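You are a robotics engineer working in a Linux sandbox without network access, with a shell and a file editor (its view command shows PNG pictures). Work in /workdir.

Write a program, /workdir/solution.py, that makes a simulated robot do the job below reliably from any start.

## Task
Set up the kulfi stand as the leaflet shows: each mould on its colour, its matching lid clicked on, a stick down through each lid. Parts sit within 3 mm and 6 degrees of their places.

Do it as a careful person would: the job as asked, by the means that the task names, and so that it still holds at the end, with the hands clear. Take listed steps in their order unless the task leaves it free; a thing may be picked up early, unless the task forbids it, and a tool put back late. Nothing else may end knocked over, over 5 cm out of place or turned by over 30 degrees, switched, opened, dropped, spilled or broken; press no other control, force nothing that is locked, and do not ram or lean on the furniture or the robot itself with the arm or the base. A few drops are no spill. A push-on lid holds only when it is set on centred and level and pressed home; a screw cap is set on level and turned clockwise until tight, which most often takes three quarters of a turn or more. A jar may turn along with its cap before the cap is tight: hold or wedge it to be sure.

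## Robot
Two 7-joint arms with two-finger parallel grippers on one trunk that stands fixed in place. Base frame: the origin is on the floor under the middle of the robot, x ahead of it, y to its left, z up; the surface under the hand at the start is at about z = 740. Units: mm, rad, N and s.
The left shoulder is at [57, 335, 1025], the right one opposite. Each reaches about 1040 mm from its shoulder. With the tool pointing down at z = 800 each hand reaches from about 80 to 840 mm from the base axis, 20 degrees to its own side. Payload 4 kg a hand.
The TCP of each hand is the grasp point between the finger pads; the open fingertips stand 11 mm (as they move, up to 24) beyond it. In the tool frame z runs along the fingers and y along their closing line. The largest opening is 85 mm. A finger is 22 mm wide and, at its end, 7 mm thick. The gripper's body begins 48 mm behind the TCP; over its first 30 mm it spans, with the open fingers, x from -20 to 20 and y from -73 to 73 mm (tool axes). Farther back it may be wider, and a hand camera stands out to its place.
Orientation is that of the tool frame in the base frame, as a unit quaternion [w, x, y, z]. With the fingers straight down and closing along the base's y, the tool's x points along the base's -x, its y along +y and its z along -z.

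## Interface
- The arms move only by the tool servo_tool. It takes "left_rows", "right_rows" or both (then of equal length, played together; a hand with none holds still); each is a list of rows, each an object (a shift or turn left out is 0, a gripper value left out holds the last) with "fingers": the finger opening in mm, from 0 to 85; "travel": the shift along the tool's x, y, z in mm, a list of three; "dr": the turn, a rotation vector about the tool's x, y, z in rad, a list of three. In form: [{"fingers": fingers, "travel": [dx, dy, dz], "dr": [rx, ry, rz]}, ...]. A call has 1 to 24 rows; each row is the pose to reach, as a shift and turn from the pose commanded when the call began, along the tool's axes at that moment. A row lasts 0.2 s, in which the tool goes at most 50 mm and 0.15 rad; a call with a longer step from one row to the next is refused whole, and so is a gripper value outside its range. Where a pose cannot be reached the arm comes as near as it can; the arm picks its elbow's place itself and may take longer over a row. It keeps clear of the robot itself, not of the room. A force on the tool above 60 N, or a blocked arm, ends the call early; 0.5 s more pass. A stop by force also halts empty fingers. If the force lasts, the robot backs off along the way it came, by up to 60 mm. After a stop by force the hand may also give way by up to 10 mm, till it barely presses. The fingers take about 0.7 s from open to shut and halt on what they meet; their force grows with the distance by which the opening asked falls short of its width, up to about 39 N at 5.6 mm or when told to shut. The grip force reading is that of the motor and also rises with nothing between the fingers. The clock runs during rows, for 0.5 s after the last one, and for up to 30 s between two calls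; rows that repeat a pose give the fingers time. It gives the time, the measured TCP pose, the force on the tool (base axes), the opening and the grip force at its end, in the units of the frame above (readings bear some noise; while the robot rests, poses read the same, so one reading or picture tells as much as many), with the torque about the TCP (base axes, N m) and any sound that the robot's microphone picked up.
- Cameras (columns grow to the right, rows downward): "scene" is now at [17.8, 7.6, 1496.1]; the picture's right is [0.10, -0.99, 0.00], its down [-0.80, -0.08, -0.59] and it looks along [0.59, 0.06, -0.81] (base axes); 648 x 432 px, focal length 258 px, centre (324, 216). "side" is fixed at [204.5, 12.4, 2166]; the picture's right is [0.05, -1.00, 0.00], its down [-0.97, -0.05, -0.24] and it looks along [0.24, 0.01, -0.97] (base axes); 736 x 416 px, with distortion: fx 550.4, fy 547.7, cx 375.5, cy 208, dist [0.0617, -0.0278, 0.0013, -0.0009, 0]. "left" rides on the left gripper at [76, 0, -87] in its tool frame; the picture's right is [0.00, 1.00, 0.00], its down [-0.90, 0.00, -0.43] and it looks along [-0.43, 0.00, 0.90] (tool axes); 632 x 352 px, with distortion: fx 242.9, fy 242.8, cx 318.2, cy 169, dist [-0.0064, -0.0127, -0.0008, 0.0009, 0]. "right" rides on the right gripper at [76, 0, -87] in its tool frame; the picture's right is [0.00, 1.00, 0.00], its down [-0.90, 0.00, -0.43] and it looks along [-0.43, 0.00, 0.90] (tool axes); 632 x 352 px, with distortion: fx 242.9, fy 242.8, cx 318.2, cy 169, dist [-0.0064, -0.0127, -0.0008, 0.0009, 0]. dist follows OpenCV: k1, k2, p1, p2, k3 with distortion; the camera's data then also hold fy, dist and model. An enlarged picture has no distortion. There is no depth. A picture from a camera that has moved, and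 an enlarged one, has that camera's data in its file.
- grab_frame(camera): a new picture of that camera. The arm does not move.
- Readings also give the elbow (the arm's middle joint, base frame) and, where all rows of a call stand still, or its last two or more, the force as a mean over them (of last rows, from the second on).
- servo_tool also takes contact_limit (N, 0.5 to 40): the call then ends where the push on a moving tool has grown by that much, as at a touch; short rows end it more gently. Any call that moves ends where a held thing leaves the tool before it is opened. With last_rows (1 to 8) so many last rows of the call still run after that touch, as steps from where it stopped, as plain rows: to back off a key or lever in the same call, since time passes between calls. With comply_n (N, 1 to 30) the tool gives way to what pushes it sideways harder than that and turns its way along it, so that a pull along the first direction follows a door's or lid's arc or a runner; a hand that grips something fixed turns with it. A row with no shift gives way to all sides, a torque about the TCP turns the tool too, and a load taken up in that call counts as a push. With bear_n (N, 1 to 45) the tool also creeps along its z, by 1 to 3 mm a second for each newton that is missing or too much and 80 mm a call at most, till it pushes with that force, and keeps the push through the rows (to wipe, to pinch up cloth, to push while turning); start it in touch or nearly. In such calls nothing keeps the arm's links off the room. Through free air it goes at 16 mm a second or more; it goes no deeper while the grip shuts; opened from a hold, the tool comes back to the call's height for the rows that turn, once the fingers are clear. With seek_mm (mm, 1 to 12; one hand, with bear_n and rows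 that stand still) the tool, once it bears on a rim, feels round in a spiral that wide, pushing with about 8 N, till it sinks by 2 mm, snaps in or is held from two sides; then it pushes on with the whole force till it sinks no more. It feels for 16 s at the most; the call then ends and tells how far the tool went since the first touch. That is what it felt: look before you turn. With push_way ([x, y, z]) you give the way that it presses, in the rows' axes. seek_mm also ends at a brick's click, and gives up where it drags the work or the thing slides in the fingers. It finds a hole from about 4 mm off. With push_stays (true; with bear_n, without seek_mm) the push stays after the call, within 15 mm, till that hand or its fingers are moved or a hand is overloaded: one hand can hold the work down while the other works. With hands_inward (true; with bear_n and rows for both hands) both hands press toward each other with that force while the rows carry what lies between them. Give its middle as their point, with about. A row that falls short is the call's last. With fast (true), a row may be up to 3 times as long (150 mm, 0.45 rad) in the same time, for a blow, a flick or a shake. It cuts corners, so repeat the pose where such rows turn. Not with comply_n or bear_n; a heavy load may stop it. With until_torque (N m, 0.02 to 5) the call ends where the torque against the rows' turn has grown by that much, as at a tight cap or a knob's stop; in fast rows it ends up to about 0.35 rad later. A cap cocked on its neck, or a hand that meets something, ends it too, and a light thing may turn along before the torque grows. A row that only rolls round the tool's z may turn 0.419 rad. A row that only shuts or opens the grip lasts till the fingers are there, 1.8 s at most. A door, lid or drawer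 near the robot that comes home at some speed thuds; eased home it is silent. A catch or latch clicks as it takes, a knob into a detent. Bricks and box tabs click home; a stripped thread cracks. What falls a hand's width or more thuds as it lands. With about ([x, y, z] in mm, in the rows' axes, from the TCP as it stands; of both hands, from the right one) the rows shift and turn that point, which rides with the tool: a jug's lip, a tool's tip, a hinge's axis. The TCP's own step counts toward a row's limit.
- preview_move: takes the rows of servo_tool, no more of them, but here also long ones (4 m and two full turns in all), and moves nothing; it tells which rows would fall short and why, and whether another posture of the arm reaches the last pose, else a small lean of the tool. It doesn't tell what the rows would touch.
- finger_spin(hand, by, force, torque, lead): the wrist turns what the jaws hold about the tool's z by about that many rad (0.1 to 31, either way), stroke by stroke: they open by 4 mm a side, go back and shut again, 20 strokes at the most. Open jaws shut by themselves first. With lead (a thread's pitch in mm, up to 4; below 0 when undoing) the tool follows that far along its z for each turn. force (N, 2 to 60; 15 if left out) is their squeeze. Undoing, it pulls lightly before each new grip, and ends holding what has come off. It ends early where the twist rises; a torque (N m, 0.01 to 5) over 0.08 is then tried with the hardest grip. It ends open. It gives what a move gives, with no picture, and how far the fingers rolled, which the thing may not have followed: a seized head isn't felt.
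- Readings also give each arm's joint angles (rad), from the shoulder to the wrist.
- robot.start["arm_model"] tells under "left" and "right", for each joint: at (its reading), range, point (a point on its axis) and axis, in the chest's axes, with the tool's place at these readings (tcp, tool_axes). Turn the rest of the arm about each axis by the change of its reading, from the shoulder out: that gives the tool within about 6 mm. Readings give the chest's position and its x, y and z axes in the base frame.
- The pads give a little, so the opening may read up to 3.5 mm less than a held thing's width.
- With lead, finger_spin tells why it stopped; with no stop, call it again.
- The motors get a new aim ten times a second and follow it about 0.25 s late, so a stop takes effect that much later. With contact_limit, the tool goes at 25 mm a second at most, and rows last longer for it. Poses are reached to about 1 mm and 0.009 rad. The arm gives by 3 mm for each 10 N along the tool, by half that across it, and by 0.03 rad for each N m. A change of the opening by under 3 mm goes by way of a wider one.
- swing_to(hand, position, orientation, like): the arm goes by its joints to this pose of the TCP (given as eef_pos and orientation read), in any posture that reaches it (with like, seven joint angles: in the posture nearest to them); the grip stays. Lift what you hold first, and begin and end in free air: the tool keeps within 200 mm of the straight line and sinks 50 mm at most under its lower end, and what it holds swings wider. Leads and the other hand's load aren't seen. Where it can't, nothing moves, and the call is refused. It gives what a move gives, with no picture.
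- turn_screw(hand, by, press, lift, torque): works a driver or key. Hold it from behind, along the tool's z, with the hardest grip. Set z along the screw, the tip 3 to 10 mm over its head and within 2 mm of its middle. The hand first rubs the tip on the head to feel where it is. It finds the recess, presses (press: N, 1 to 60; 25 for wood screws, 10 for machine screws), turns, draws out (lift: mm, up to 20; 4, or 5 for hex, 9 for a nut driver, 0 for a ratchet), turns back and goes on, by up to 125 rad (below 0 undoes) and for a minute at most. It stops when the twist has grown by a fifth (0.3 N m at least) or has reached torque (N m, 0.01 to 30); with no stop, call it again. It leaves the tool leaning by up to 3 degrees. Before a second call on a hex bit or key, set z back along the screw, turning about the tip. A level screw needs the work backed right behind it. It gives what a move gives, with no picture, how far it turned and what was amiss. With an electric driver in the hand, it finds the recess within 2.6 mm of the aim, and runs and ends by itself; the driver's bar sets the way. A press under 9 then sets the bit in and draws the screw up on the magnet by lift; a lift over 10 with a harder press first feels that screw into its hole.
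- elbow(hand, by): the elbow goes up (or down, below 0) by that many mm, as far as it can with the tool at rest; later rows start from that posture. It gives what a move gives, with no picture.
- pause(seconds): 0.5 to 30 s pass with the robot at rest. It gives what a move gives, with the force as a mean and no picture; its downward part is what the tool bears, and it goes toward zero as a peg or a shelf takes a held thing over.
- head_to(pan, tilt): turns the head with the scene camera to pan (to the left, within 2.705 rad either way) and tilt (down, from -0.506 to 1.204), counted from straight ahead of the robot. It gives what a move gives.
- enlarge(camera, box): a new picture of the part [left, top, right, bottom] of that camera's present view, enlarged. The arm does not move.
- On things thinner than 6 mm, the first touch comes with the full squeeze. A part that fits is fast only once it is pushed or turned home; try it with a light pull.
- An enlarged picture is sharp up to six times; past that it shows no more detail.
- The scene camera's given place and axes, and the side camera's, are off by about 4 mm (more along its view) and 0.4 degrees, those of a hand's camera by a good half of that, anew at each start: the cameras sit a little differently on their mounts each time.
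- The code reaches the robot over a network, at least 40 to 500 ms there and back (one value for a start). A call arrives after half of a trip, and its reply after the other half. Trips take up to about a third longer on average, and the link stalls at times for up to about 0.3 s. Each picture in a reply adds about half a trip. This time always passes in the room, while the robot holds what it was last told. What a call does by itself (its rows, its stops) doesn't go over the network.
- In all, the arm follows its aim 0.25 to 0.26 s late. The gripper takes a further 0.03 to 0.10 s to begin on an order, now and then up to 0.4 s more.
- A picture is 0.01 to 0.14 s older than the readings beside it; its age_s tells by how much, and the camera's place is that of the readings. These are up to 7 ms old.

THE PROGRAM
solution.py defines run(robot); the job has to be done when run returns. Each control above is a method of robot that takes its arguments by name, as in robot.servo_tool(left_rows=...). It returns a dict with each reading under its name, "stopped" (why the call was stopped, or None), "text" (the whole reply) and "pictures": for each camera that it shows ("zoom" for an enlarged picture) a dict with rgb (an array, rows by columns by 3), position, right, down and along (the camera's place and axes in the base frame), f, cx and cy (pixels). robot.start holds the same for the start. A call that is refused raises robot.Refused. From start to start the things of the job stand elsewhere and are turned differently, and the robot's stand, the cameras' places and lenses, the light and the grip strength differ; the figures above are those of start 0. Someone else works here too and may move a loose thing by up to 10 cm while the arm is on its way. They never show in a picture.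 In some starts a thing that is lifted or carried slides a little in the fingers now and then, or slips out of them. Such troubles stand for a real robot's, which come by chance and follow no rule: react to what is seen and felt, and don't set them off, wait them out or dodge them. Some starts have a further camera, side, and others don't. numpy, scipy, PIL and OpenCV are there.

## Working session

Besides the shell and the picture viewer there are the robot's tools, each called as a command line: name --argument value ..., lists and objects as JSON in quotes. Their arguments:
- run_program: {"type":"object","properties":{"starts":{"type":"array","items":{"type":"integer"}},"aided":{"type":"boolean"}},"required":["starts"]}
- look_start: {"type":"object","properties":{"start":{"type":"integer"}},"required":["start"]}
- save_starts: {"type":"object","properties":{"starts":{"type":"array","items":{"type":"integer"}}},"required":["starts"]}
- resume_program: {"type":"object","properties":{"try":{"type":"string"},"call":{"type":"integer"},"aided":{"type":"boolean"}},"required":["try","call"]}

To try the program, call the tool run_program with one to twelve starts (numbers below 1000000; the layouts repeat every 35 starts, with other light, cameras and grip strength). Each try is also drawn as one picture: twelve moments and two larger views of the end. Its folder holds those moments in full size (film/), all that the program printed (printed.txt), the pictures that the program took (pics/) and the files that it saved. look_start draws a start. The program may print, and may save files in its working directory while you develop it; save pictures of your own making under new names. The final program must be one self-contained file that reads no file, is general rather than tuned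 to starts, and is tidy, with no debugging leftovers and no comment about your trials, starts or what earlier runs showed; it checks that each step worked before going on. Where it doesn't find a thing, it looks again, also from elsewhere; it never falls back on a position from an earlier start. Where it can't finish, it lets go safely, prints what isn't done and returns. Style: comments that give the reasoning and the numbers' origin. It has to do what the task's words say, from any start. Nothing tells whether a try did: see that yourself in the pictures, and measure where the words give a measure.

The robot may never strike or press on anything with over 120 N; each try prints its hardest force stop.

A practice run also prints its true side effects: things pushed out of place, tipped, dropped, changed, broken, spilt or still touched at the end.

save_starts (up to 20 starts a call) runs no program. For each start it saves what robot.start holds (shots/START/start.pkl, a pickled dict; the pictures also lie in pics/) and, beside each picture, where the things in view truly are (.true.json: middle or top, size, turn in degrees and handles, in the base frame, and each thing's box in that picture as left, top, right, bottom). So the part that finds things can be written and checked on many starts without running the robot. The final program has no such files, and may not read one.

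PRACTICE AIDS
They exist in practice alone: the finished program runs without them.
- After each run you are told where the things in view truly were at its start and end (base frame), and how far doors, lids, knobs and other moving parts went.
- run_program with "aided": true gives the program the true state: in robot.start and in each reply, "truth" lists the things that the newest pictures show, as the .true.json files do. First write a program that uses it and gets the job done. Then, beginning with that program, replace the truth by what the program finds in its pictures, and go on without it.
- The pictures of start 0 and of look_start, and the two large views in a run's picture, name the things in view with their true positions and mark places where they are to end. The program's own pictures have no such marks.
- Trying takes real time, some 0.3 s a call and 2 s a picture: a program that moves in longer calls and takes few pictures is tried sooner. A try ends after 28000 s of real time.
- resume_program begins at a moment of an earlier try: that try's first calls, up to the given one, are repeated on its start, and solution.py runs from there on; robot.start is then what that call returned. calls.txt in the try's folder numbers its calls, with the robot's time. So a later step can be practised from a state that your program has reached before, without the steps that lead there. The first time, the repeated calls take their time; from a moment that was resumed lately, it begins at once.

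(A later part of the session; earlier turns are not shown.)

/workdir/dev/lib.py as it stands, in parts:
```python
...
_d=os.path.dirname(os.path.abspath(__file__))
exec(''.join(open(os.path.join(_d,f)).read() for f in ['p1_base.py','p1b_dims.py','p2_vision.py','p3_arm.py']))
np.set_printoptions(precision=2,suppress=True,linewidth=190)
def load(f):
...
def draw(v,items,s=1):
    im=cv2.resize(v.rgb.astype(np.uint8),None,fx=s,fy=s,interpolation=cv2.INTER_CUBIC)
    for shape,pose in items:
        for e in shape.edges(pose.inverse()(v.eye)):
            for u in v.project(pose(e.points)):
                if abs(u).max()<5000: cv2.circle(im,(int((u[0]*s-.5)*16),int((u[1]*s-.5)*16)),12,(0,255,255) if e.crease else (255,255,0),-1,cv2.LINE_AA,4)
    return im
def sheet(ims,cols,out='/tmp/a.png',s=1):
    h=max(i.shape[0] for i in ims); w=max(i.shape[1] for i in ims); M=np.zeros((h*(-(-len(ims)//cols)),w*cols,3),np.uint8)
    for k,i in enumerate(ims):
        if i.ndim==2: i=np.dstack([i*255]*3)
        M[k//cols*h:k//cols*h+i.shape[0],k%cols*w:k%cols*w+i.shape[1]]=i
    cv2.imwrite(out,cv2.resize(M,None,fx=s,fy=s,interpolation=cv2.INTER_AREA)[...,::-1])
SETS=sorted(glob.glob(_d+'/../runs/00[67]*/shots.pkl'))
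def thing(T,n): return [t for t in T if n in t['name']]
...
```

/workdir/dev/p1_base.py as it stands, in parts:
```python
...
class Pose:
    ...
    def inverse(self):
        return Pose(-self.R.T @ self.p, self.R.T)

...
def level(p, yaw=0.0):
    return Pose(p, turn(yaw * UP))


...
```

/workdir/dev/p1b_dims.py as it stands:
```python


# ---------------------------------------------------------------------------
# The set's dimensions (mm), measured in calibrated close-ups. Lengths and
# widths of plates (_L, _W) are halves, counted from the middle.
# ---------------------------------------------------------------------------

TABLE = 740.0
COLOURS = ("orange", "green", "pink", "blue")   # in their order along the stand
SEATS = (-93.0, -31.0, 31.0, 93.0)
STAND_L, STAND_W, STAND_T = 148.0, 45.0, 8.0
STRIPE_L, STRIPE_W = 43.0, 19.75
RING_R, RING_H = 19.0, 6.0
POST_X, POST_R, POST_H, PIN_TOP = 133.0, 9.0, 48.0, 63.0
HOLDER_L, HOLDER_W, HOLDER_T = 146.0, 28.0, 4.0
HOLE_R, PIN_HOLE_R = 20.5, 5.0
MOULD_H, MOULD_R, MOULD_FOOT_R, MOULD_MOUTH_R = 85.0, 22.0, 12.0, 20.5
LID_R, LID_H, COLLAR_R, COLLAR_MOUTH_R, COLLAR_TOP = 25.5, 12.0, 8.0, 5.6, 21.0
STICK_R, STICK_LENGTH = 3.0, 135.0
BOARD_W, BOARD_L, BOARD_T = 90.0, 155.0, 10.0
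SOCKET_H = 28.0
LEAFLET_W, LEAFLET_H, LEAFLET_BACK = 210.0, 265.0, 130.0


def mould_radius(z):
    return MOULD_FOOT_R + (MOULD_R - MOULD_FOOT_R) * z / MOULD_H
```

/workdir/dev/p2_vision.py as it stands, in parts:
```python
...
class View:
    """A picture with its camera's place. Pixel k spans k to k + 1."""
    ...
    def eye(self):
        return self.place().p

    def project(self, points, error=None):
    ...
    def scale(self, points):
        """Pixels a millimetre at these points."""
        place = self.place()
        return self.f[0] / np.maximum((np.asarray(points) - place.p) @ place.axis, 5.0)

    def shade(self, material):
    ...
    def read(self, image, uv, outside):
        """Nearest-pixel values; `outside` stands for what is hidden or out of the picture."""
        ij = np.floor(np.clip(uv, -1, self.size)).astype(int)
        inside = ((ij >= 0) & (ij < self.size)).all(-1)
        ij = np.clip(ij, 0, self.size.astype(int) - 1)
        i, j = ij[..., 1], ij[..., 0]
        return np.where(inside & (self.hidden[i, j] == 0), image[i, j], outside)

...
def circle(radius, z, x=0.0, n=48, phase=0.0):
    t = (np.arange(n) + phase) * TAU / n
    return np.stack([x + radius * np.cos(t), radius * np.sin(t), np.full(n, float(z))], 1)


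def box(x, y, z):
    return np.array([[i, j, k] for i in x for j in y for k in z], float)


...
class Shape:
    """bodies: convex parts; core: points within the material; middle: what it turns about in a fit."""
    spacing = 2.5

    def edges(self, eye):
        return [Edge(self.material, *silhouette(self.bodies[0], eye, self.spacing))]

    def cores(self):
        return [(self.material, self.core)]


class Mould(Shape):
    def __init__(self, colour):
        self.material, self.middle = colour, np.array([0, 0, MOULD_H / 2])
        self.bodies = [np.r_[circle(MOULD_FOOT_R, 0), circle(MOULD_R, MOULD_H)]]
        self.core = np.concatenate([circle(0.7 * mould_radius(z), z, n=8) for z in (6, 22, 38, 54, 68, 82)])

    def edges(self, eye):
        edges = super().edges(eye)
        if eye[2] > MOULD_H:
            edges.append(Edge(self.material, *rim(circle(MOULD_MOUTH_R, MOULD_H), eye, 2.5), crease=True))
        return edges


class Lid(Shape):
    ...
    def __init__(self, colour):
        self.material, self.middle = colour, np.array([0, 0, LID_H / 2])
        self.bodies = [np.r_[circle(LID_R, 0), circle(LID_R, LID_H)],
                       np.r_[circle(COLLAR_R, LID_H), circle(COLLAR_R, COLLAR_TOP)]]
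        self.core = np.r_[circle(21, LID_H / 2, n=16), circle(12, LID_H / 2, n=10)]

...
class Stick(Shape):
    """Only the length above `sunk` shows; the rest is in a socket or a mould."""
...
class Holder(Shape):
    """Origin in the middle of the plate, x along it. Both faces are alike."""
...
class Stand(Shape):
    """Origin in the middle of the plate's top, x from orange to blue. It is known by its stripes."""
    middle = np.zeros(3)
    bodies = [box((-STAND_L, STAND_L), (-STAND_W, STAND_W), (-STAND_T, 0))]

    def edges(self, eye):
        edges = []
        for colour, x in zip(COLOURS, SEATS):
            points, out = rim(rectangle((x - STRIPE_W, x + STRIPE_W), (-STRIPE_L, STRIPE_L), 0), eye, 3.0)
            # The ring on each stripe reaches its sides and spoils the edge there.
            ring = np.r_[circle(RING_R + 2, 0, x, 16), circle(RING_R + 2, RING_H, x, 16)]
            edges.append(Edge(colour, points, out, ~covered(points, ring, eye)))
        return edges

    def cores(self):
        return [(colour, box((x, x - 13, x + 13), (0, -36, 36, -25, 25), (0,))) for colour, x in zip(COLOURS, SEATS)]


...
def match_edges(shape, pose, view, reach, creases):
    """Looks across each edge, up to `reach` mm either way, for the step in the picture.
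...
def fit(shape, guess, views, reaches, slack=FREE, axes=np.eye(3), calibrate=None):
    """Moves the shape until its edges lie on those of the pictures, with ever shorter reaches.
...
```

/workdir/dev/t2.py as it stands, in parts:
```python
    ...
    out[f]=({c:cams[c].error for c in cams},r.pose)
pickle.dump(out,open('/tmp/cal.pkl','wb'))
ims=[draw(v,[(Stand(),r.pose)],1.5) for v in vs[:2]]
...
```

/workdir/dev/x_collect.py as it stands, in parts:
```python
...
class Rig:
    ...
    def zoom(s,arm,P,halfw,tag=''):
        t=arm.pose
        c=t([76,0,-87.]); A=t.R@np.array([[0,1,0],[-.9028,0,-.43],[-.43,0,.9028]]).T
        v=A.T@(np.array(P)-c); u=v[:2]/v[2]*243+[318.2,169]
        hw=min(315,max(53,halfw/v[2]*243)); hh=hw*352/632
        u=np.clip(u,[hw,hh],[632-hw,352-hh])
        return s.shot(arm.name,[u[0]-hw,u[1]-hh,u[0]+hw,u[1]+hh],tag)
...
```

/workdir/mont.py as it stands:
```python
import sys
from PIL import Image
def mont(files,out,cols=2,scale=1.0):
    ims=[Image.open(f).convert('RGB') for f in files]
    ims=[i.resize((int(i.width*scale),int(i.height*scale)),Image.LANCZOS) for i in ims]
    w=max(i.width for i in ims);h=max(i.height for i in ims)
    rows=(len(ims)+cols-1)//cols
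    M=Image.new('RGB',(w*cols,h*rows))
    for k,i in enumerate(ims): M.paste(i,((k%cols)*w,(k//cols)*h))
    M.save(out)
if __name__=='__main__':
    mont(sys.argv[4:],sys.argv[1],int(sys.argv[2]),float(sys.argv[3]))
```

```bash
cd /workdir; D=$(ls -d runs/*|tail -1); python3 mont.py /tmp/a.png 3 1 $(ls $D/pics/*zoom.png)
```

```text
(no output)
```

View /tmp/a.png

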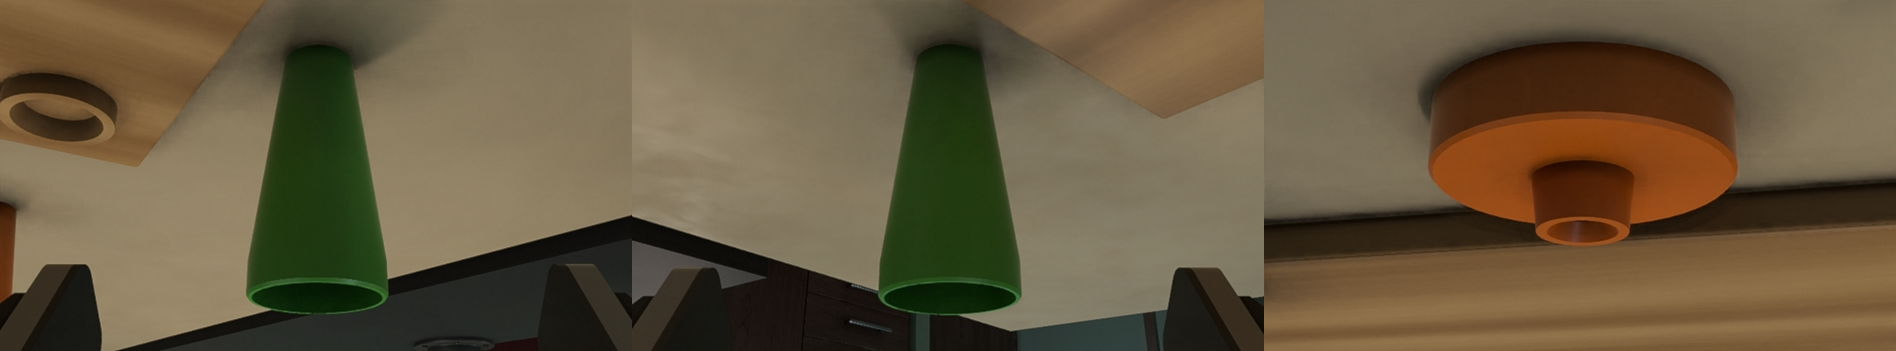

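```bash
cd /workdir/dev; python3 - <<'EOF'
import re
s=open('p2_vision.py').read()
s=s.replace("self.bodies = [np.r_[circle(MOULD_FOOT_R, 0), circle(MOULD_R, MOULD_H)]]","self.bodies = [lathe(MOULD_PROFILE)]")
s=s.replace("""[np.r_[circle(LID_R, 0), circle(LID_R, LID_H)],
                       np.r_[circle(COLLAR_R, LID_H), circle(COLLAR_R, COLLAR_TOP)]]""","[lathe(LID_PROFILE), lathe(COLLAR_PROFILE)]")
s=s.replace("def box(x, y, z):",'''def lathe(profile):
    return np.concatenate([circle(radius, z) for z, radius in profile])


def box(x, y, z):''')
open('p2_vision.py','w').write(s)
s=open('p1b_dims.py').read()
s=re.sub(r"MOULD_H, MOULD_R, MOULD_FOOT.*\n.*\n",'''MOULD_H, MOULD_R, MOULD_MOUTH_R = 85.0, 22.0, 20.0
MOULD_PROFILE = ((0.0, 12.0), (76.0, MOULD_R), (84.0, MOULD_R), (MOULD_H, 21.2))   # (height, radius)
LID_R, LID_H, COLLAR_R, COLLAR_MOUTH_R, COLLAR_TOP = 25.3, 12.0, 7.5, 5.6, 21.0
LID_PROFILE = ((0.0, LID_R), (11.0, LID_R), (LID_H, 24.5))
COLLAR_PROFILE = ((LID_H, 8.5), (COLLAR_TOP, COLLAR_R))
''',s)
s=s.replace("return MOULD_FOOT_R + (MOULD_R - MOULD_FOOT_R) * z / MOULD_H","return np.interp(z, *zip(*MOULD_PROFILE))")
open('p1b_dims.py','w').write(s)
EOF
cat >> lib.py <<'EOF'
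import json
def loadpic(f,cam):
    p=json.load(open(f[:-4]+'.json')); p['rgb']=cv2.imread(f)[...,::-1]; return View(p,cam)
EOF
cat > t3.py <<'EOF'
from lib import *
import lib
from scipy.optimize import least_squares
cal=pickle.load(open('/tmp/cal.pkl','rb'))
T,V,cams=load(SETS[0])
for c in cams: cams[c].error=cal[SETS[0]][0][c]
S=pickle.load(open('../runs/004_start1/shots.pkl','rb'))
side=[loadpic(f,cams['right']) for f in sorted(glob.glob('../runs/008*/pics/*zoom.png'))]
def setm(d):
    lib.MOULD_PROFILE=((0,d[0]),(d[1],d[2]),(84,d[2]),(85,d[3])); lib.MOULD_MOUTH_R=d[4]; return Mould('green')
def setl(d):
    lib.LID_PROFILE=((0,d[0]),(d[1]-.8,d[0]),(d[1],d[0]-.8)); lib.COLLAR_R=d[2]; lib.COLLAR_MOUTH_R=d[3]; lib.COLLAR_TOP=d[4]; return Lid('orange')
ims=[]
for name,setter,d,g,vs in (('mould',setm,[12,76,22,21.2,20],[432,-321,740],[View(p,cams['right']) for p in S if p['tag']=='mould']+side[:2]+[v for v in V if v.tag=='green kulfi mould']),
   ('lid',setl,[25.3,12,7.5,5.6,21],[555,-418,740],[View(p,cams['right']) for p in S if p['tag']=='lid']+side[2:]+[v for v in V if v.tag=='orange mould lid'])):
    sh=setter(d); r=fit(sh,level(g),vs,(5,3,1.5,1),(9,9,9,.001,.001,.1))
    x=np.r_[d,np.tile(r.pose.p,len(vs))]; n=len(d)
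    for it in range(4):
        sh=setter(x[:n]); M=[]
        for k,v in enumerate(vs):
            m=match_edges(sh,level(x[n+3*k:n+3*k+3]),v,1.0 if it<2 else .6,True); M.append((m[2][m[3]],m[4][m[3]],m[0][m[3]]))
        def res(x):
            sh=setter(x[:n]); out=[]; P=x[n:].reshape(-1,3)
            for k,v in enumerate(vs):
                pose=level(P[k]); E=sh.edges(pose.inverse()(v.eye)); q,cr,p0=M[k]; sc=v.scale(P[k]); r=np.zeros(len(q))
                hull=cv2.convexHull(v.project(pose(sh.bodies[0])).astype(np.float32))
                r[~cr]=[cv2.pointPolygonTest(hull,(float(a),float(b)),True) for a,b in q[~cr]]
                for e in E:
                    if e.crease:
                        h=cv2.convexHull(v.project(pose(circle(np.hypot(*e.points[0,:2]),e.points[0,2],n=200))).astype(np.float32)); s=cr&(abs(np.hypot(p0[:,0],p0[:,1])-np.hypot(*e.points[0,:2]))<.9)
                        r[s]=[cv2.pointPolygonTest(h,(float(a),float(b)),True) for a,b in q[s]]
                out.append(r/sc)
            return np.r_[np.concatenate(out),((P-P.mean(0))*.25).ravel()]
        o=least_squares(res,x,loss='soft_l1',f_scale=.1,jac=lambda x:np.stack([(res(x+e)-res(x-e))/.04 for e in np.eye(len(x))*.02],1),max_nfev=8); x=o.x
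    print(name,x[:n],np.median(abs(o.fun)));print(x[n:].reshape(-1,3))
    sh=setter(x[:n]); ims+=[draw(v,[(sh,level(x[n+3*k:n+3*k+3]))]) for k,v in enumerate(vs)][1:4]
sheet(ims,3)
EOF
python3 t3.py
```

```text
mould [11.86 74.15 21.53 20.92 19.79] 0.058123043963920665
[[ 432.19 -321.36  738.53]
 [ 431.39 -320.64  738.98]
 [ 431.19 -320.24  738.55]
 [ 431.09 -319.12  739.27]
 [ 430.52 -321.99  738.74]
 [ 431.29 -321.12  738.14]]
lid [25.14 12.09  7.52  5.75 21.06] 0.026194529917330376
[[ 554.98 -418.06  739.52]
 [ 554.17 -417.66  739.77]
 [ 554.95 -416.96  739.69]
 [ 555.46 -417.72  739.45]
 [ 554.39 -417.29  739.38]]
```

View /tmp/a.png

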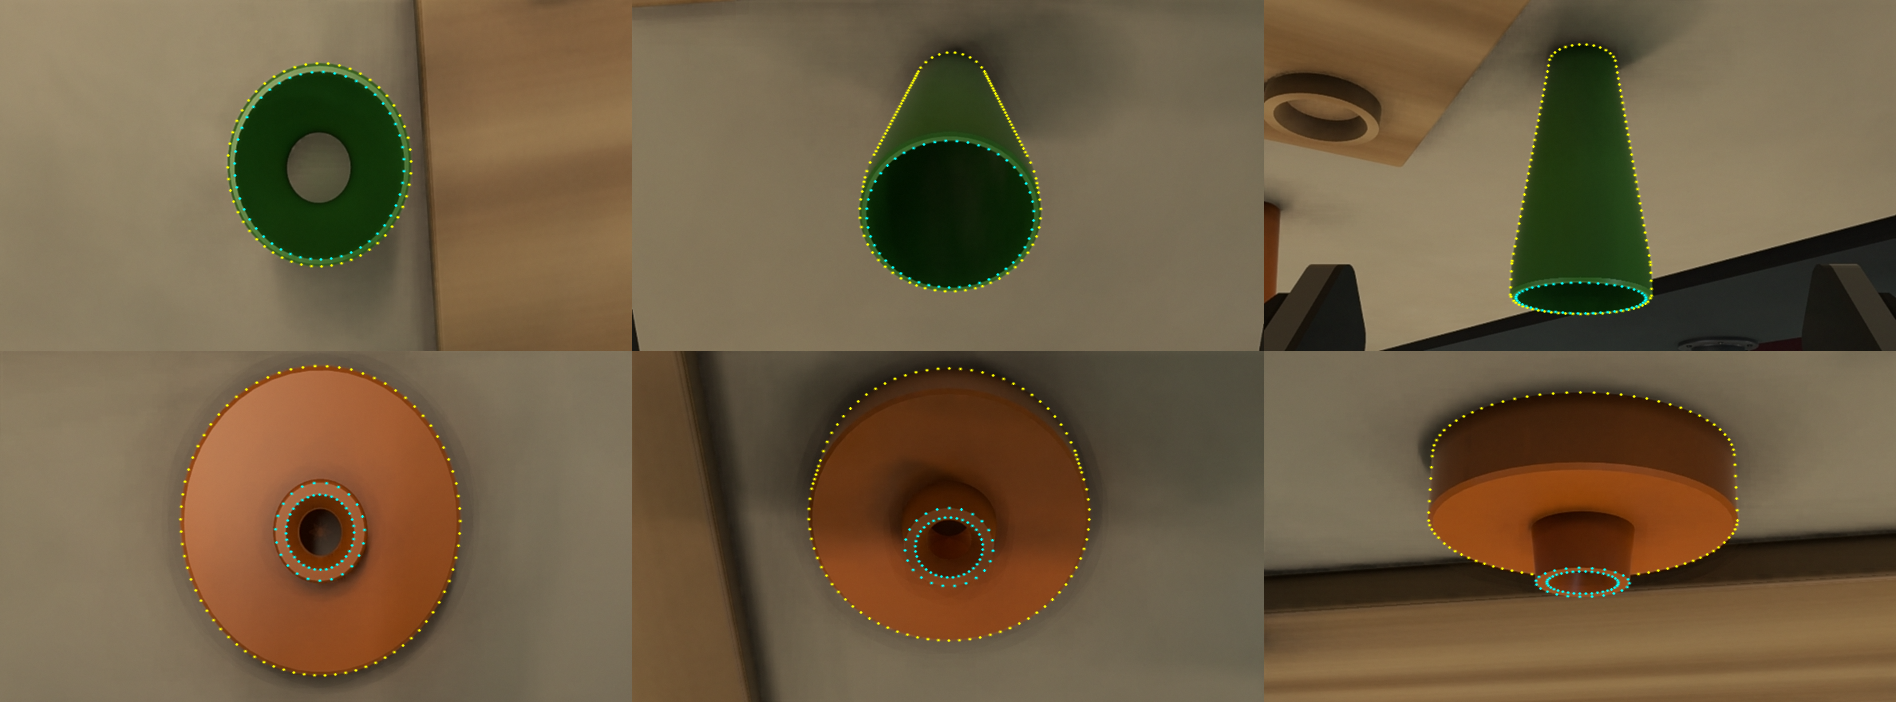

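```bash
cd /workdir/dev; python3 - <<'EOF'
import re
s=open('p1b_dims.py').read()
s=s.replace("85.0, 22.0, 20.0","85.0, 21.55, 19.8").replace("((0.0, 12.0), (76.0, MOULD_R), (84.0, MOULD_R), (MOULD_H, 21.2))","((0.0, 11.9), (74.2, MOULD_R), (84.0, MOULD_R), (MOULD_H, 20.9))")
s=s.replace("25.3, 12.0, 7.5, 5.6, 21.0","25.13, 12.0, 7.5, 5.75, 21.0").replace("(11.0, LID_R), (LID_H, 24.5)","(11.2, LID_R), (LID_H, 24.3)").replace("20.5, 5.0","20.35, 4.6")
open('p1b_dims.py','w').write(s)
s=open('p2_vision.py').read()
s=s.replace("    spacing = 2.5\n","    spacing, slack = 2.5, 2.0\n",1).replace('''    middle = np.zeros(3)
    bodies = [box((-STAND_L''','''    middle, slack = np.zeros(3), 20.0
    bodies = [box((-STAND_L''')
open('p2_vision.py','w').write(s)
EOF
cat > t4.py <<'EOF'
from lib import *
cal=pickle.load(open('/tmp/cal.pkl','rb'))
E={'mould':[],'lid':[],'holder':[],'stick':[]};ims=[]
for f in SETS:
    T,V,cams=load(f)
    for c in cams: cams[c].error=cal[f][0][c]
    for v in V:
        if v.tag.endswith('mould') or v.tag.endswith('lid'):
            t=thing(T,v.tag)[0]; k=v.tag.split()[-1]; sh=(Mould if k=='mould' else Lid)(v.tag.split()[0]); h=42.5 if k=='mould' else 10.5
            if t['tilt']>40: continue
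            r=fit(sh,level(np.array(t['centre'])-[3,2,h]),[v],(8,5,3,1.5,.8,.6))
            e=np.r_[r.pose([0,0,h])-t['centre'],np.degrees(r.pose.tilt)-t['tilt'],r.pose.p[2]-t['foot_top_z'][0],r.support,r.fill]
            if t['tilt']==0: E[k].append(e)
            if t['tilt'] or r.support<.8 or e[3]>1.5: print(f[-18:-10],v.tag,t['tilt'],e)
        if v.tag=='holder':
            t=thing(T,'holder')[0]; r=fit(Holder(),level(np.array(t['centre'])+2,np.radians(t['yaw'])),[v],(8,5,3,1.5,.8,.6))
            E['holder'].append(np.r_[r.pose.p-t['centre'],np.degrees(r.pose.tilt),np.degrees(r.pose.yaw)-t['yaw'],r.support,r.fill])
        if v.tag=='stick':
            t=min(thing(T,'stick'),key=lambda t:np.linalg.norm(v.project(t['centre'])-v.size/2)); sh=Stick(28)
            r=fit(sh,level(np.array(t['centre'])-[2,2,67]),[v],(6,3,1.5,.8,.6),(9,9,.3,.01,.01,.1))
            E['stick'].append(np.r_[r.pose([0,0,67.5])-t['centre'],np.degrees(r.pose.tilt),0,r.support,r.fill])
            if len(ims)<12 and len(E['stick'])%2: ims+=[draw(v,[(sh,r.pose)]),v.shade('bamboo')]
for k in E: print(k,len(E[k]),np.mean(E[k],0),np.std(E[k],0),np.min(E[k],0)[-2:])
sheet(ims,4,s=.75)
EOF
python3 t4.py
```

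```text
6_start1 blue kulfi mould 0 [-1.27 -0.54 -2.6   1.73 -2.08  0.77  0.91]
6_start1 blue mould lid 0 [-1.78 -3.66 -1.57 11.62 -1.86  0.88  1.  ]
_start10 blue kulfi mould 0 [-1.78 -0.86 -1.66  0.55 -2.16  0.72  0.93]
_start13 blue mould lid 19 [-0.04  0.4  -0.79 -0.1  10.27  0.9   1.  ]
_start17 blue kulfi mould 0 [ 1.78 -2.52 -3.2   3.58 -2.62  0.62  0.87]
_start17 blue mould lid 16 [-0.77 -0.59 -0.55 -0.09  9.35  0.96  1.  ]
7_start4 blue mould lid 0 [ 0.79 -3.49 -2.31 10.9  -2.62  0.92  1.  ]
7_start5 blue kulfi mould 0 [-4.41 -1.63 -4.59  3.88 -4.99  0.54  1.  ]
7_start5 orange mould lid 18 [-0.32  0.59 -0.99  0.59 10.05  1.    1.  ]
7_start5 blue mould lid 14 [-0.17  0.17 -0.54 -0.14  6.27  0.88  1.  ]
7_start9 blue kulfi mould 0 [ 1.27 -7.31 -3.87  9.39 -3.8   0.43  1.  ]
7_start9 orange mould lid 23 [-0.09  0.69 -0.56  0.52 13.81  1.    1.  ]
7_start9 green mould lid 22 [ -0.54  -0.11   0.71 -14.12  13.31   1.     1.  ]
7_start9 blue mould lid 0 [-0.86 -3.17 -1.63 10.48 -1.96  0.81  1.  ]
mould 26 [-0.21 -0.67 -1.53  1.04 -1.93  0.86  0.98] [1.12 1.47 1.05 1.91 0.92 0.14 0.05] [0.43 0.81]
lid 22 [-0.31 -0.17  0.04  1.65 -0.44  0.96  1.  ] [0.56 1.36 0.88 3.72 0.82 0.05 0.  ] [0.81 1.  ]
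holder 21 [ 0.13  0.57 -0.85  3.99  0.04  0.68  1.  ] [0.77 0.98 0.66 5.28 0.32 0.1  0.  ] [0.49 1.  ]
stick 14 [-0.24 -1.11  0.48  0.21  0.    0.33  0.19] [1.02 0.68 0.02 0.16 0.   0.21 0.18] [0.04 0.  ]
```

View /tmp/a.png

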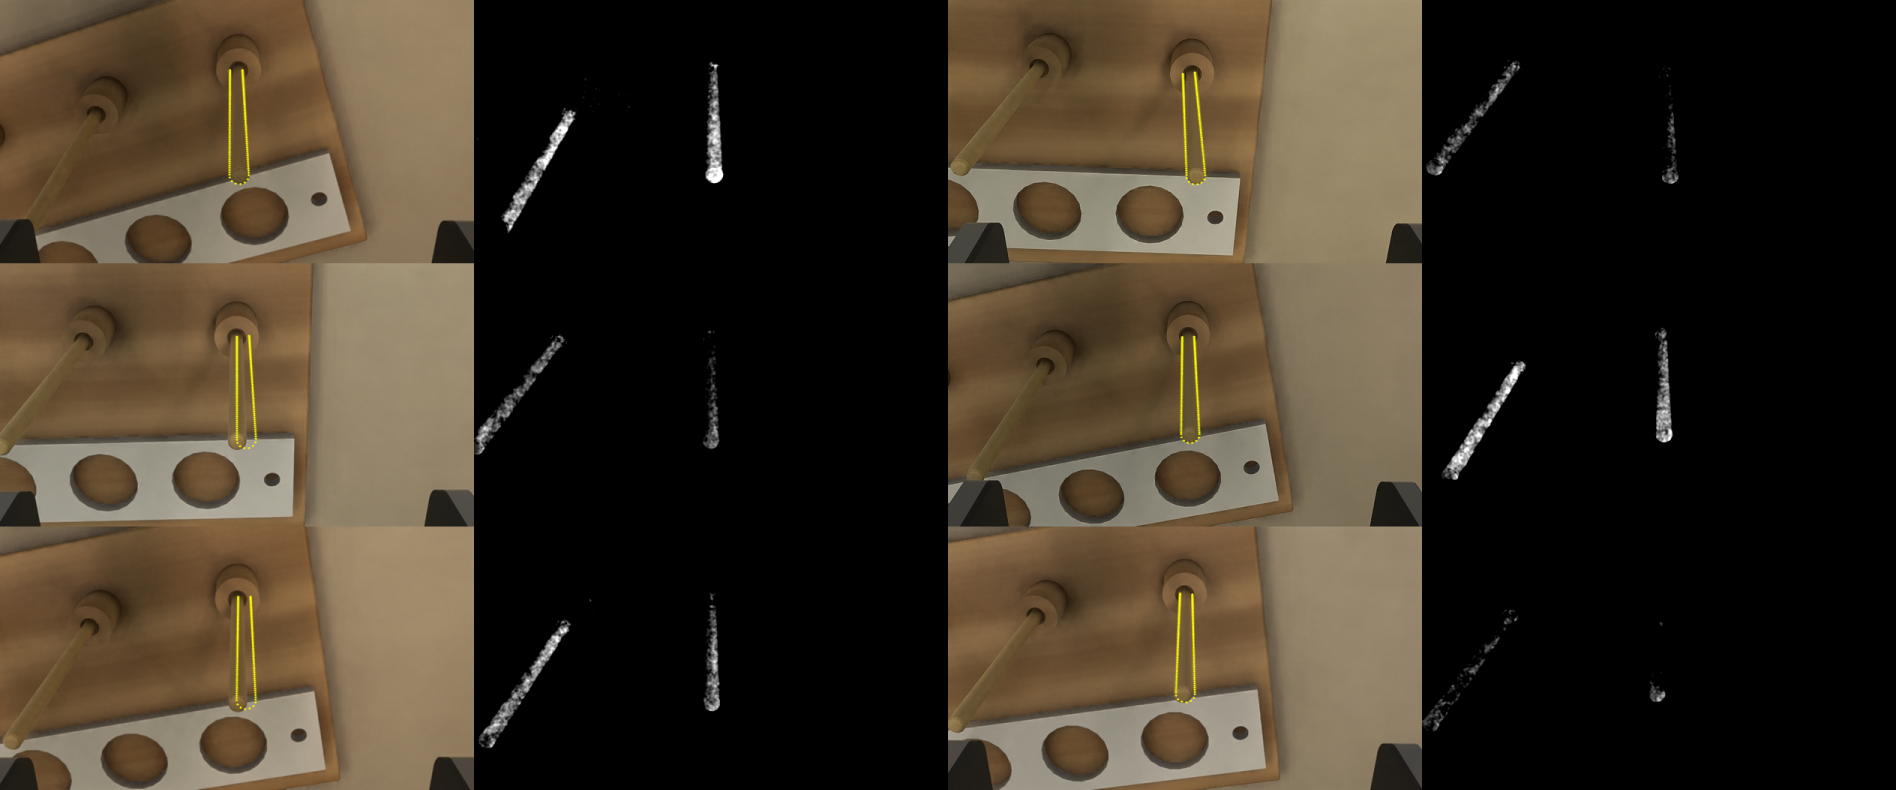

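```bash
cd /workdir; ls -la . dev runs; wc dev/*.py
```

```text
.:
total 44
drwxr-xr-x  7 agent agent  4096 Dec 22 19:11 .
drwxr-xr-x 22 root  root   4096 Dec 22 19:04 ..
drwxr-xr-x  2 agent agent  4096 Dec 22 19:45 dev
-rw-r--r--  1 agent agent   525 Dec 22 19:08 mont.py
drwxr-xr-x  2 agent agent  4096 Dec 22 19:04 pics
drwxr-xr-x 14 agent agent  4096 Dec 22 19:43 runs
drwxr-xr-x 22 agent agent  4096 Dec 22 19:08 shots
-rw-r--r--  1 agent agent 10848 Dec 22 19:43 solution.py
drwxr-xr-x  3 agent agent  4096 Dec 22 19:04 start0

dev:
total 96
drwxr-xr-x 2 agent agent  4096 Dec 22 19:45 .
drwxr-xr-x 7 agent agent  4096 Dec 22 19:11 ..
-rw-r--r-- 1 agent agent  2751 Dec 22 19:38 col.py
-rw-r--r-- 1 agent agent  1618 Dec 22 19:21 fit1.py
-rw-r--r-- 1 agent agent  1518 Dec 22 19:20 g.py
-rw-r--r-- 1 agent agent  2155 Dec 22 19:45 lib.py
-rw-r--r-- 1 agent agent  2572 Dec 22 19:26 p1_base.py
-rw-r--r-- 1 agent agent  1245 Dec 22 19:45 p1b_dims.py
-rw-r--r-- 1 agent agent 20907 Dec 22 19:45 p2_vision.py
-rw-r--r-- 1 agent agent  6272 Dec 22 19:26 p3_arm.py
-rw-r--r-- 1 agent agent   660 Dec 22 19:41 t1.py
-rw-r--r-- 1 agent agent   969 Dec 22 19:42 t2.py
-rw-r--r-- 1 agent agent  2531 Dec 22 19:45 t3.py
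-rw-r--r-- 1 agent agent  1631 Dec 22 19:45 t4.py
-rw-r--r-- 1 agent agent  2516 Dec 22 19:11 x0.py
-rw-r--r-- 1 agent agent  3063 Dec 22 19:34 x_collect.py
-rw-r--r-- 1 agent agent   990 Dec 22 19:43 x_side.py

runs:
total 56
drwxr-xr-x 14 agent agent 4096 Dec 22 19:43 .
drwxr-xr-x  7 agent agent 4096 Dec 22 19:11 ..
drwxr-xr-x  4 agent agent 4096 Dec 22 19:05 001_start0
drwxr-xr-x  4 agent agent 4096 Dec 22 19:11 003_start1
drwxr-xr-x  4 agent agent 4096 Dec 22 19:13 004_start1
drwxr-xr-x  4 agent agent 4096 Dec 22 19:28 005_start1
drwxr-xr-x  4 agent agent 4096 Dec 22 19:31 006_start1
drwxr-xr-x  4 agent agent 4096 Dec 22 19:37 007_start10
drwxr-xr-x  4 agent agent 4096 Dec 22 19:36 007_start13
drwxr-xr-x  4 agent agent 4096 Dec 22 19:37 007_start17
drwxr-xr-x  4 agent agent 4096 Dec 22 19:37 007_start4
drwxr-xr-x  4 agent agent 4096 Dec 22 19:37 007_start5
drwxr-xr-x  4 agent agent 4096 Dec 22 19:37 007_start9
drwxr-xr-x  4 agent agent 4096 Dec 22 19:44 008_start1
   43   176  2751 dev/col.py
   26   105  1618 dev/fit1.py
   29    76  1518 dev/g.py
   39   132  2155 dev/lib.py
  101   302  2572 dev/p1_base.py
   29   159  1245 dev/p1b_dims.py
  427  2683 20907 dev/p2_vision.py
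  133   747  6272 dev/p3_arm.py
   14    37   660 dev/t1.py
   16    53   969 dev/t2.py
   37   142  2531 dev/t3.py
   24    74  1631 dev/t4.py
   47   133  2516 dev/x0.py
   55   175  3063 dev/x_collect.py
   19    41   990 dev/x_side.py
 1039  5035 51398 total
```

```bash
cd /workdir/dev; cat p1_base.py p1b_dims.py p3_arm.py
```

```text
import cv2
import numpy as np
from scipy.ndimage import gaussian_filter1d, map_coordinates
from scipy.optimize import least_squares
from scipy.spatial.transform import Rotation

UP = np.array([0.0, 0.0, 1.0])
TAU = 2 * np.pi


class Trouble(Exception):
    """A step did not work out; the caller looks at the table afresh."""


# ---------------------------------------------------------------------------
# Poses
# ---------------------------------------------------------------------------

def unit(v):
    v = np.asarray(v, float)
    return v / np.maximum(np.linalg.norm(v, axis=-1, keepdims=True), 1e-12)


def turn(rotvec):
    return Rotation.from_rotvec(rotvec).as_matrix()


def rotvec_of(R):
    return Rotation.from_matrix(R).as_rotvec()


def swing(a, b):
    """Rotation vector of the shortest turn from direction a to direction b."""
    c = np.cross(a, b)
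    s = np.linalg.norm(c)
    if s < 1e-9:
        return np.zeros(3) if np.dot(a, b) > 0 else np.pi * unit(np.cross(a, [0.6, 0.8, 0.1]))
    return c / s * np.arctan2(s, np.dot(a, b))


def angle_between(a, b):
    return float(np.arccos(np.clip(np.dot(unit(a), unit(b)), -1, 1)))


def wrap(a):
    return (a + np.pi) % TAU - np.pi


class Pose:
    """A place p and axes R (columns); a * b chains them, a(points) maps points."""

    def __init__(self, p=(0, 0, 0), R=None):
        self.p = np.array(p, float)
        self.R = np.eye(3) if R is None else np.array(R, float)

    def __mul__(self, other):
        return Pose(self(other.p), self.R @ other.R)

    def __call__(self, points):
        return np.asarray(points, float) @ self.R.T + self.p

    def inverse(self):
        return Pose(-self.R.T @ self.p, self.R.T)

    def shifted(self, by):
        return Pose(self.p + by, self.R)

    def raised(self, by):
        return self.shifted(by * UP)

    @property
    def axis(self):
        return self.R[:, 2]

    @property
    def yaw(self):
        return float(np.arctan2(self.R[1, 0], self.R[0, 0]))

    @property
    def tilt(self):
        return angle_between(self.axis, UP)


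def level(p, yaw=0.0):
    return Pose(p, turn(yaw * UP))


def along(p, axis):
    """Pose of a round thing with its foot at p and this axis."""
    return Pose(p, turn(swing(UP, unit(axis))))


def pointing_down(heading):
    """Tool axes with the fingers down and the hand camera looking along heading."""
    return turn(heading * UP) @ np.diag([-1.0, 1.0, -1.0])


def lean_and_heading(R):
    lean = swing(-UP, R[:, 2])
    x = turn(-lean) @ R[:, 0]
    return lean, np.arctan2(-x[1], -x[0])


# ---------------------------------------------------------------------------
# The set's dimensions (mm), measured in calibrated close-ups. Lengths and
# widths of plates (_L, _W) are halves, counted from the middle.
# ---------------------------------------------------------------------------

TABLE = 740.0
COLOURS = ("orange", "green", "pink", "blue")   # in their order along the stand
SEATS = (-93.0, -31.0, 31.0, 93.0)
STAND_L, STAND_W, STAND_T = 148.0, 45.0, 8.0
STRIPE_L, STRIPE_W = 43.0, 19.75
RING_R, RING_H = 19.0, 6.0
POST_X, POST_R, POST_H, PIN_TOP = 133.0, 9.0, 48.0, 63.0
HOLDER_L, HOLDER_W, HOLDER_T = 146.0, 28.0, 4.0
HOLE_R, PIN_HOLE_R = 20.35, 4.6
MOULD_H, MOULD_R, MOULD_MOUTH_R = 85.0, 21.55, 19.8
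MOULD_PROFILE = ((0.0, 11.9), (74.2, MOULD_R), (84.0, MOULD_R), (MOULD_H, 20.9))   # (height, radius)
LID_R, LID_H, COLLAR_R, COLLAR_MOUTH_R, COLLAR_TOP = 25.13, 12.0, 7.5, 5.75, 21.0
LID_PROFILE = ((0.0, LID_R), (11.2, LID_R), (LID_H, 24.3))
COLLAR_PROFILE = ((LID_H, 8.5), (COLLAR_TOP, COLLAR_R))
STICK_R, STICK_LENGTH = 3.0, 135.0
BOARD_W, BOARD_L, BOARD_T = 90.0, 155.0, 10.0
SOCKET_H = 28.0
LEAFLET_W, LEAFLET_H, LEAFLET_BACK = 210.0, 265.0, 130.0


def mould_radius(z):
    return np.interp(z, *zip(*MOULD_PROFILE))


# ---------------------------------------------------------------------------
# Arms
# ---------------------------------------------------------------------------

UPPER_ARM, FOREARM, HAND = 421.0, 314.0, 309.5   # link lengths, from arm_model
REACH = 718.0        # shoulder to wrist; the last 17 mm would need a straight elbow
ROLL_GAP = 0.45      # rad kept from the stop of the last joint
ROW_MM, ROW_RAD = 42.0, 0.135   # a little under the limits of one row


class Arm:
    """One arm. All its moves start from the measured pose, so errors don't add up."""

    def __init__(self, rig, name):
        self.rig, self.name = rig, name
        self.side = 1 if name == "left" else -1
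        self.shoulder = np.array([57.0, 335.0 * self.side, 1025.0])

    def reading(self, key):
        return self.rig.last[f"{self.name}_{key}"]

    @property
    def pose(self):
        w, x, y, z = self.reading("orientation")
        return Pose(self.reading("eef_pos"), Rotation.from_quat([x, y, z, w]).as_matrix())

    @property
    def width(self):
        return float(self.reading("width"))

    @property
    def force(self):
        return np.array(self.reading("wrist_force"), float)

    def posture(self, p, R):
        """(stretch, wrist bend, wrist swivel, roll) with the elbow up, for one pose or many.

        The roll runs from 0 to 2 pi between the last joint's two stops."""
        z = R[..., 2]
        to_wrist = p - HAND * z - self.shoulder
        stretch = np.linalg.norm(to_wrist, axis=-1)
        d = np.clip(stretch, 150, UPPER_ARM + FOREARM - 0.1)[..., None]
        line = unit(to_wrist)
        hinge = unit(np.cross(UP, line))
        ahead = (UPPER_ARM ** 2 - FOREARM ** 2 + d ** 2) / (2 * d)
        elbow = ahead * line + np.sqrt(np.maximum(UPPER_ARM ** 2 - ahead ** 2, 0)) * np.cross(line, hinge)
        forearm = unit(d * line - elbow)
        bend = np.arccos(np.clip((forearm * z).sum(-1), -1, 1))
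        pivot = unit(np.cross(forearm, z))
        swivel = np.arccos(np.clip((pivot * hinge).sum(-1), -1, 1))
        y = R[..., 1]
        roll = np.arctan2(-(np.cross(pivot, y) * z).sum(-1), (pivot * y).sum(-1)) % TAU
        return stretch, bend, swivel, roll

    def reaches(self, p, R):
        """Whether poses lie well inside the joint ranges and off the straight wrist."""
        stretch, bend, swivel, roll = self.posture(p, R)
        return ((stretch < REACH) & (stretch > 330) & (bend > 0.35) & (bend < 1.9)
                & (swivel < 1.7) & (abs(roll - np.pi) < np.pi - ROLL_GAP))

    def within_reach(self, pose):
        """The pose, leaned outward just as far as the arm's length calls for."""
        about = unit(np.cross(pose.p - self.shoulder, UP))
        for lean in np.arange(0, 1.0, 0.02):
            leaned = Pose(pose.p, turn(about * lean) @ pose.R)
            if self.posture(leaned.p, leaned.R)[0] < REACH:
                break
        return leaned

    def play(self, poses, fingers=None, **options):
        """Runs through the poses, one a row. Gives the reason of a stop, or None."""
        calls = -(-len(poses) // 24)
        for part in np.array_split(np.arange(len(poses)), calls):
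            here = self.pose
            back, rows, before = here.inverse(), [], Pose()
            for k in part:
                rel = back * poses[k]
                if (np.linalg.norm(rel.p - before.p) > 49.5
                        or np.linalg.norm(rotvec_of(before.R.T @ rel.R)) > 0.149):
                    raise Trouble(f"the {self.name} arm has not kept to its path")
                before = rel
                rows.append({"travel": rel.p.tolist(), "dr": rotvec_of(rel.R).tolist()})
                if fingers is not None:
                    rows[-1]["fingers"] = float(fingers)
            stop = self.rig.call("servo_tool", **{f"{self.name}_rows": rows}, **options)["stopped"]
            if stop:
                return stop
        return None

    def path(self, goal, step=ROW_MM):
        """Poses along a straight line, turning the way round that the last joint allows."""
        here = self.pose
        (lean0, heading0), (lean1, heading1) = lean_and_heading(here.R), lean_and_heading(goal.R)
        roll_now = np.pi - self.side * self.reading("joint angles")[6]
        by = wrap(heading1 - heading0)
        if abs(by) > 0.2:
            roll_by = self.posture(goal.p, goal.R)[3] - roll_now
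            by += TAU * np.round((roll_by - by) / TAU)
        angle = abs(by) + np.linalg.norm(lean1 - lean0)
        n = max(1, int(np.ceil(max(np.linalg.norm(goal.p - here.p) / step, angle / ROW_RAD))))
        return [Pose(here.p + (goal.p - here.p) * t,
                     turn(lean0 + (lean1 - lean0) * t) @ pointing_down(heading0 + by * t))
                for t in np.arange(1, n + 1) / n]

    def go(self, goal, step=ROW_MM, fingers=None, tolerance=6.0):
        """A move through free air; small corrections follow until it is within tolerance."""
        for _ in range(4):
            stop = self.play(self.path(goal, step), fingers)
            if stop:
                raise Trouble(f"the {self.name} arm was stopped: {stop}")
            off = np.linalg.norm(self.pose.p - goal.p)
            askew = np.linalg.norm(rotvec_of(self.pose.R.T @ goal.R))
            if off < tolerance and askew < max(0.004, tolerance / 150):
                return
        if off > max(2.0, tolerance) or askew > 0.04:
            raise Trouble(f"the {self.name} arm falls {off:.0f} mm short")

    def grip(self, opening):
        """Sets the fingers and waits for them (0.7 s, and up to 0.5 s before they begin)."""
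        self.rig.call("servo_tool", **{f"{self.name}_rows": [{"fingers": float(opening)}] * 4})

    @property
    def rest(self):
        """Out to the side: clear of the other arm and of the scene camera's view of the work."""
        return Pose([330, 560 * self.side, 1060], pointing_down(2.2 * self.side))

    def take_rest_posture(self):
        """Brings the joints into the elbow-up posture that posture() reckons with."""
        x, y, z, w = Rotation.from_matrix(self.rest.R).as_quat()
        self.rig.call("swing_to", hand=self.name, position=self.rest.p.tolist(), orientation=[w, x, y, z],
                      like=[-0.69, 0.1, 0.0, 1.7, 0.0, 1.35, 1.63])
```

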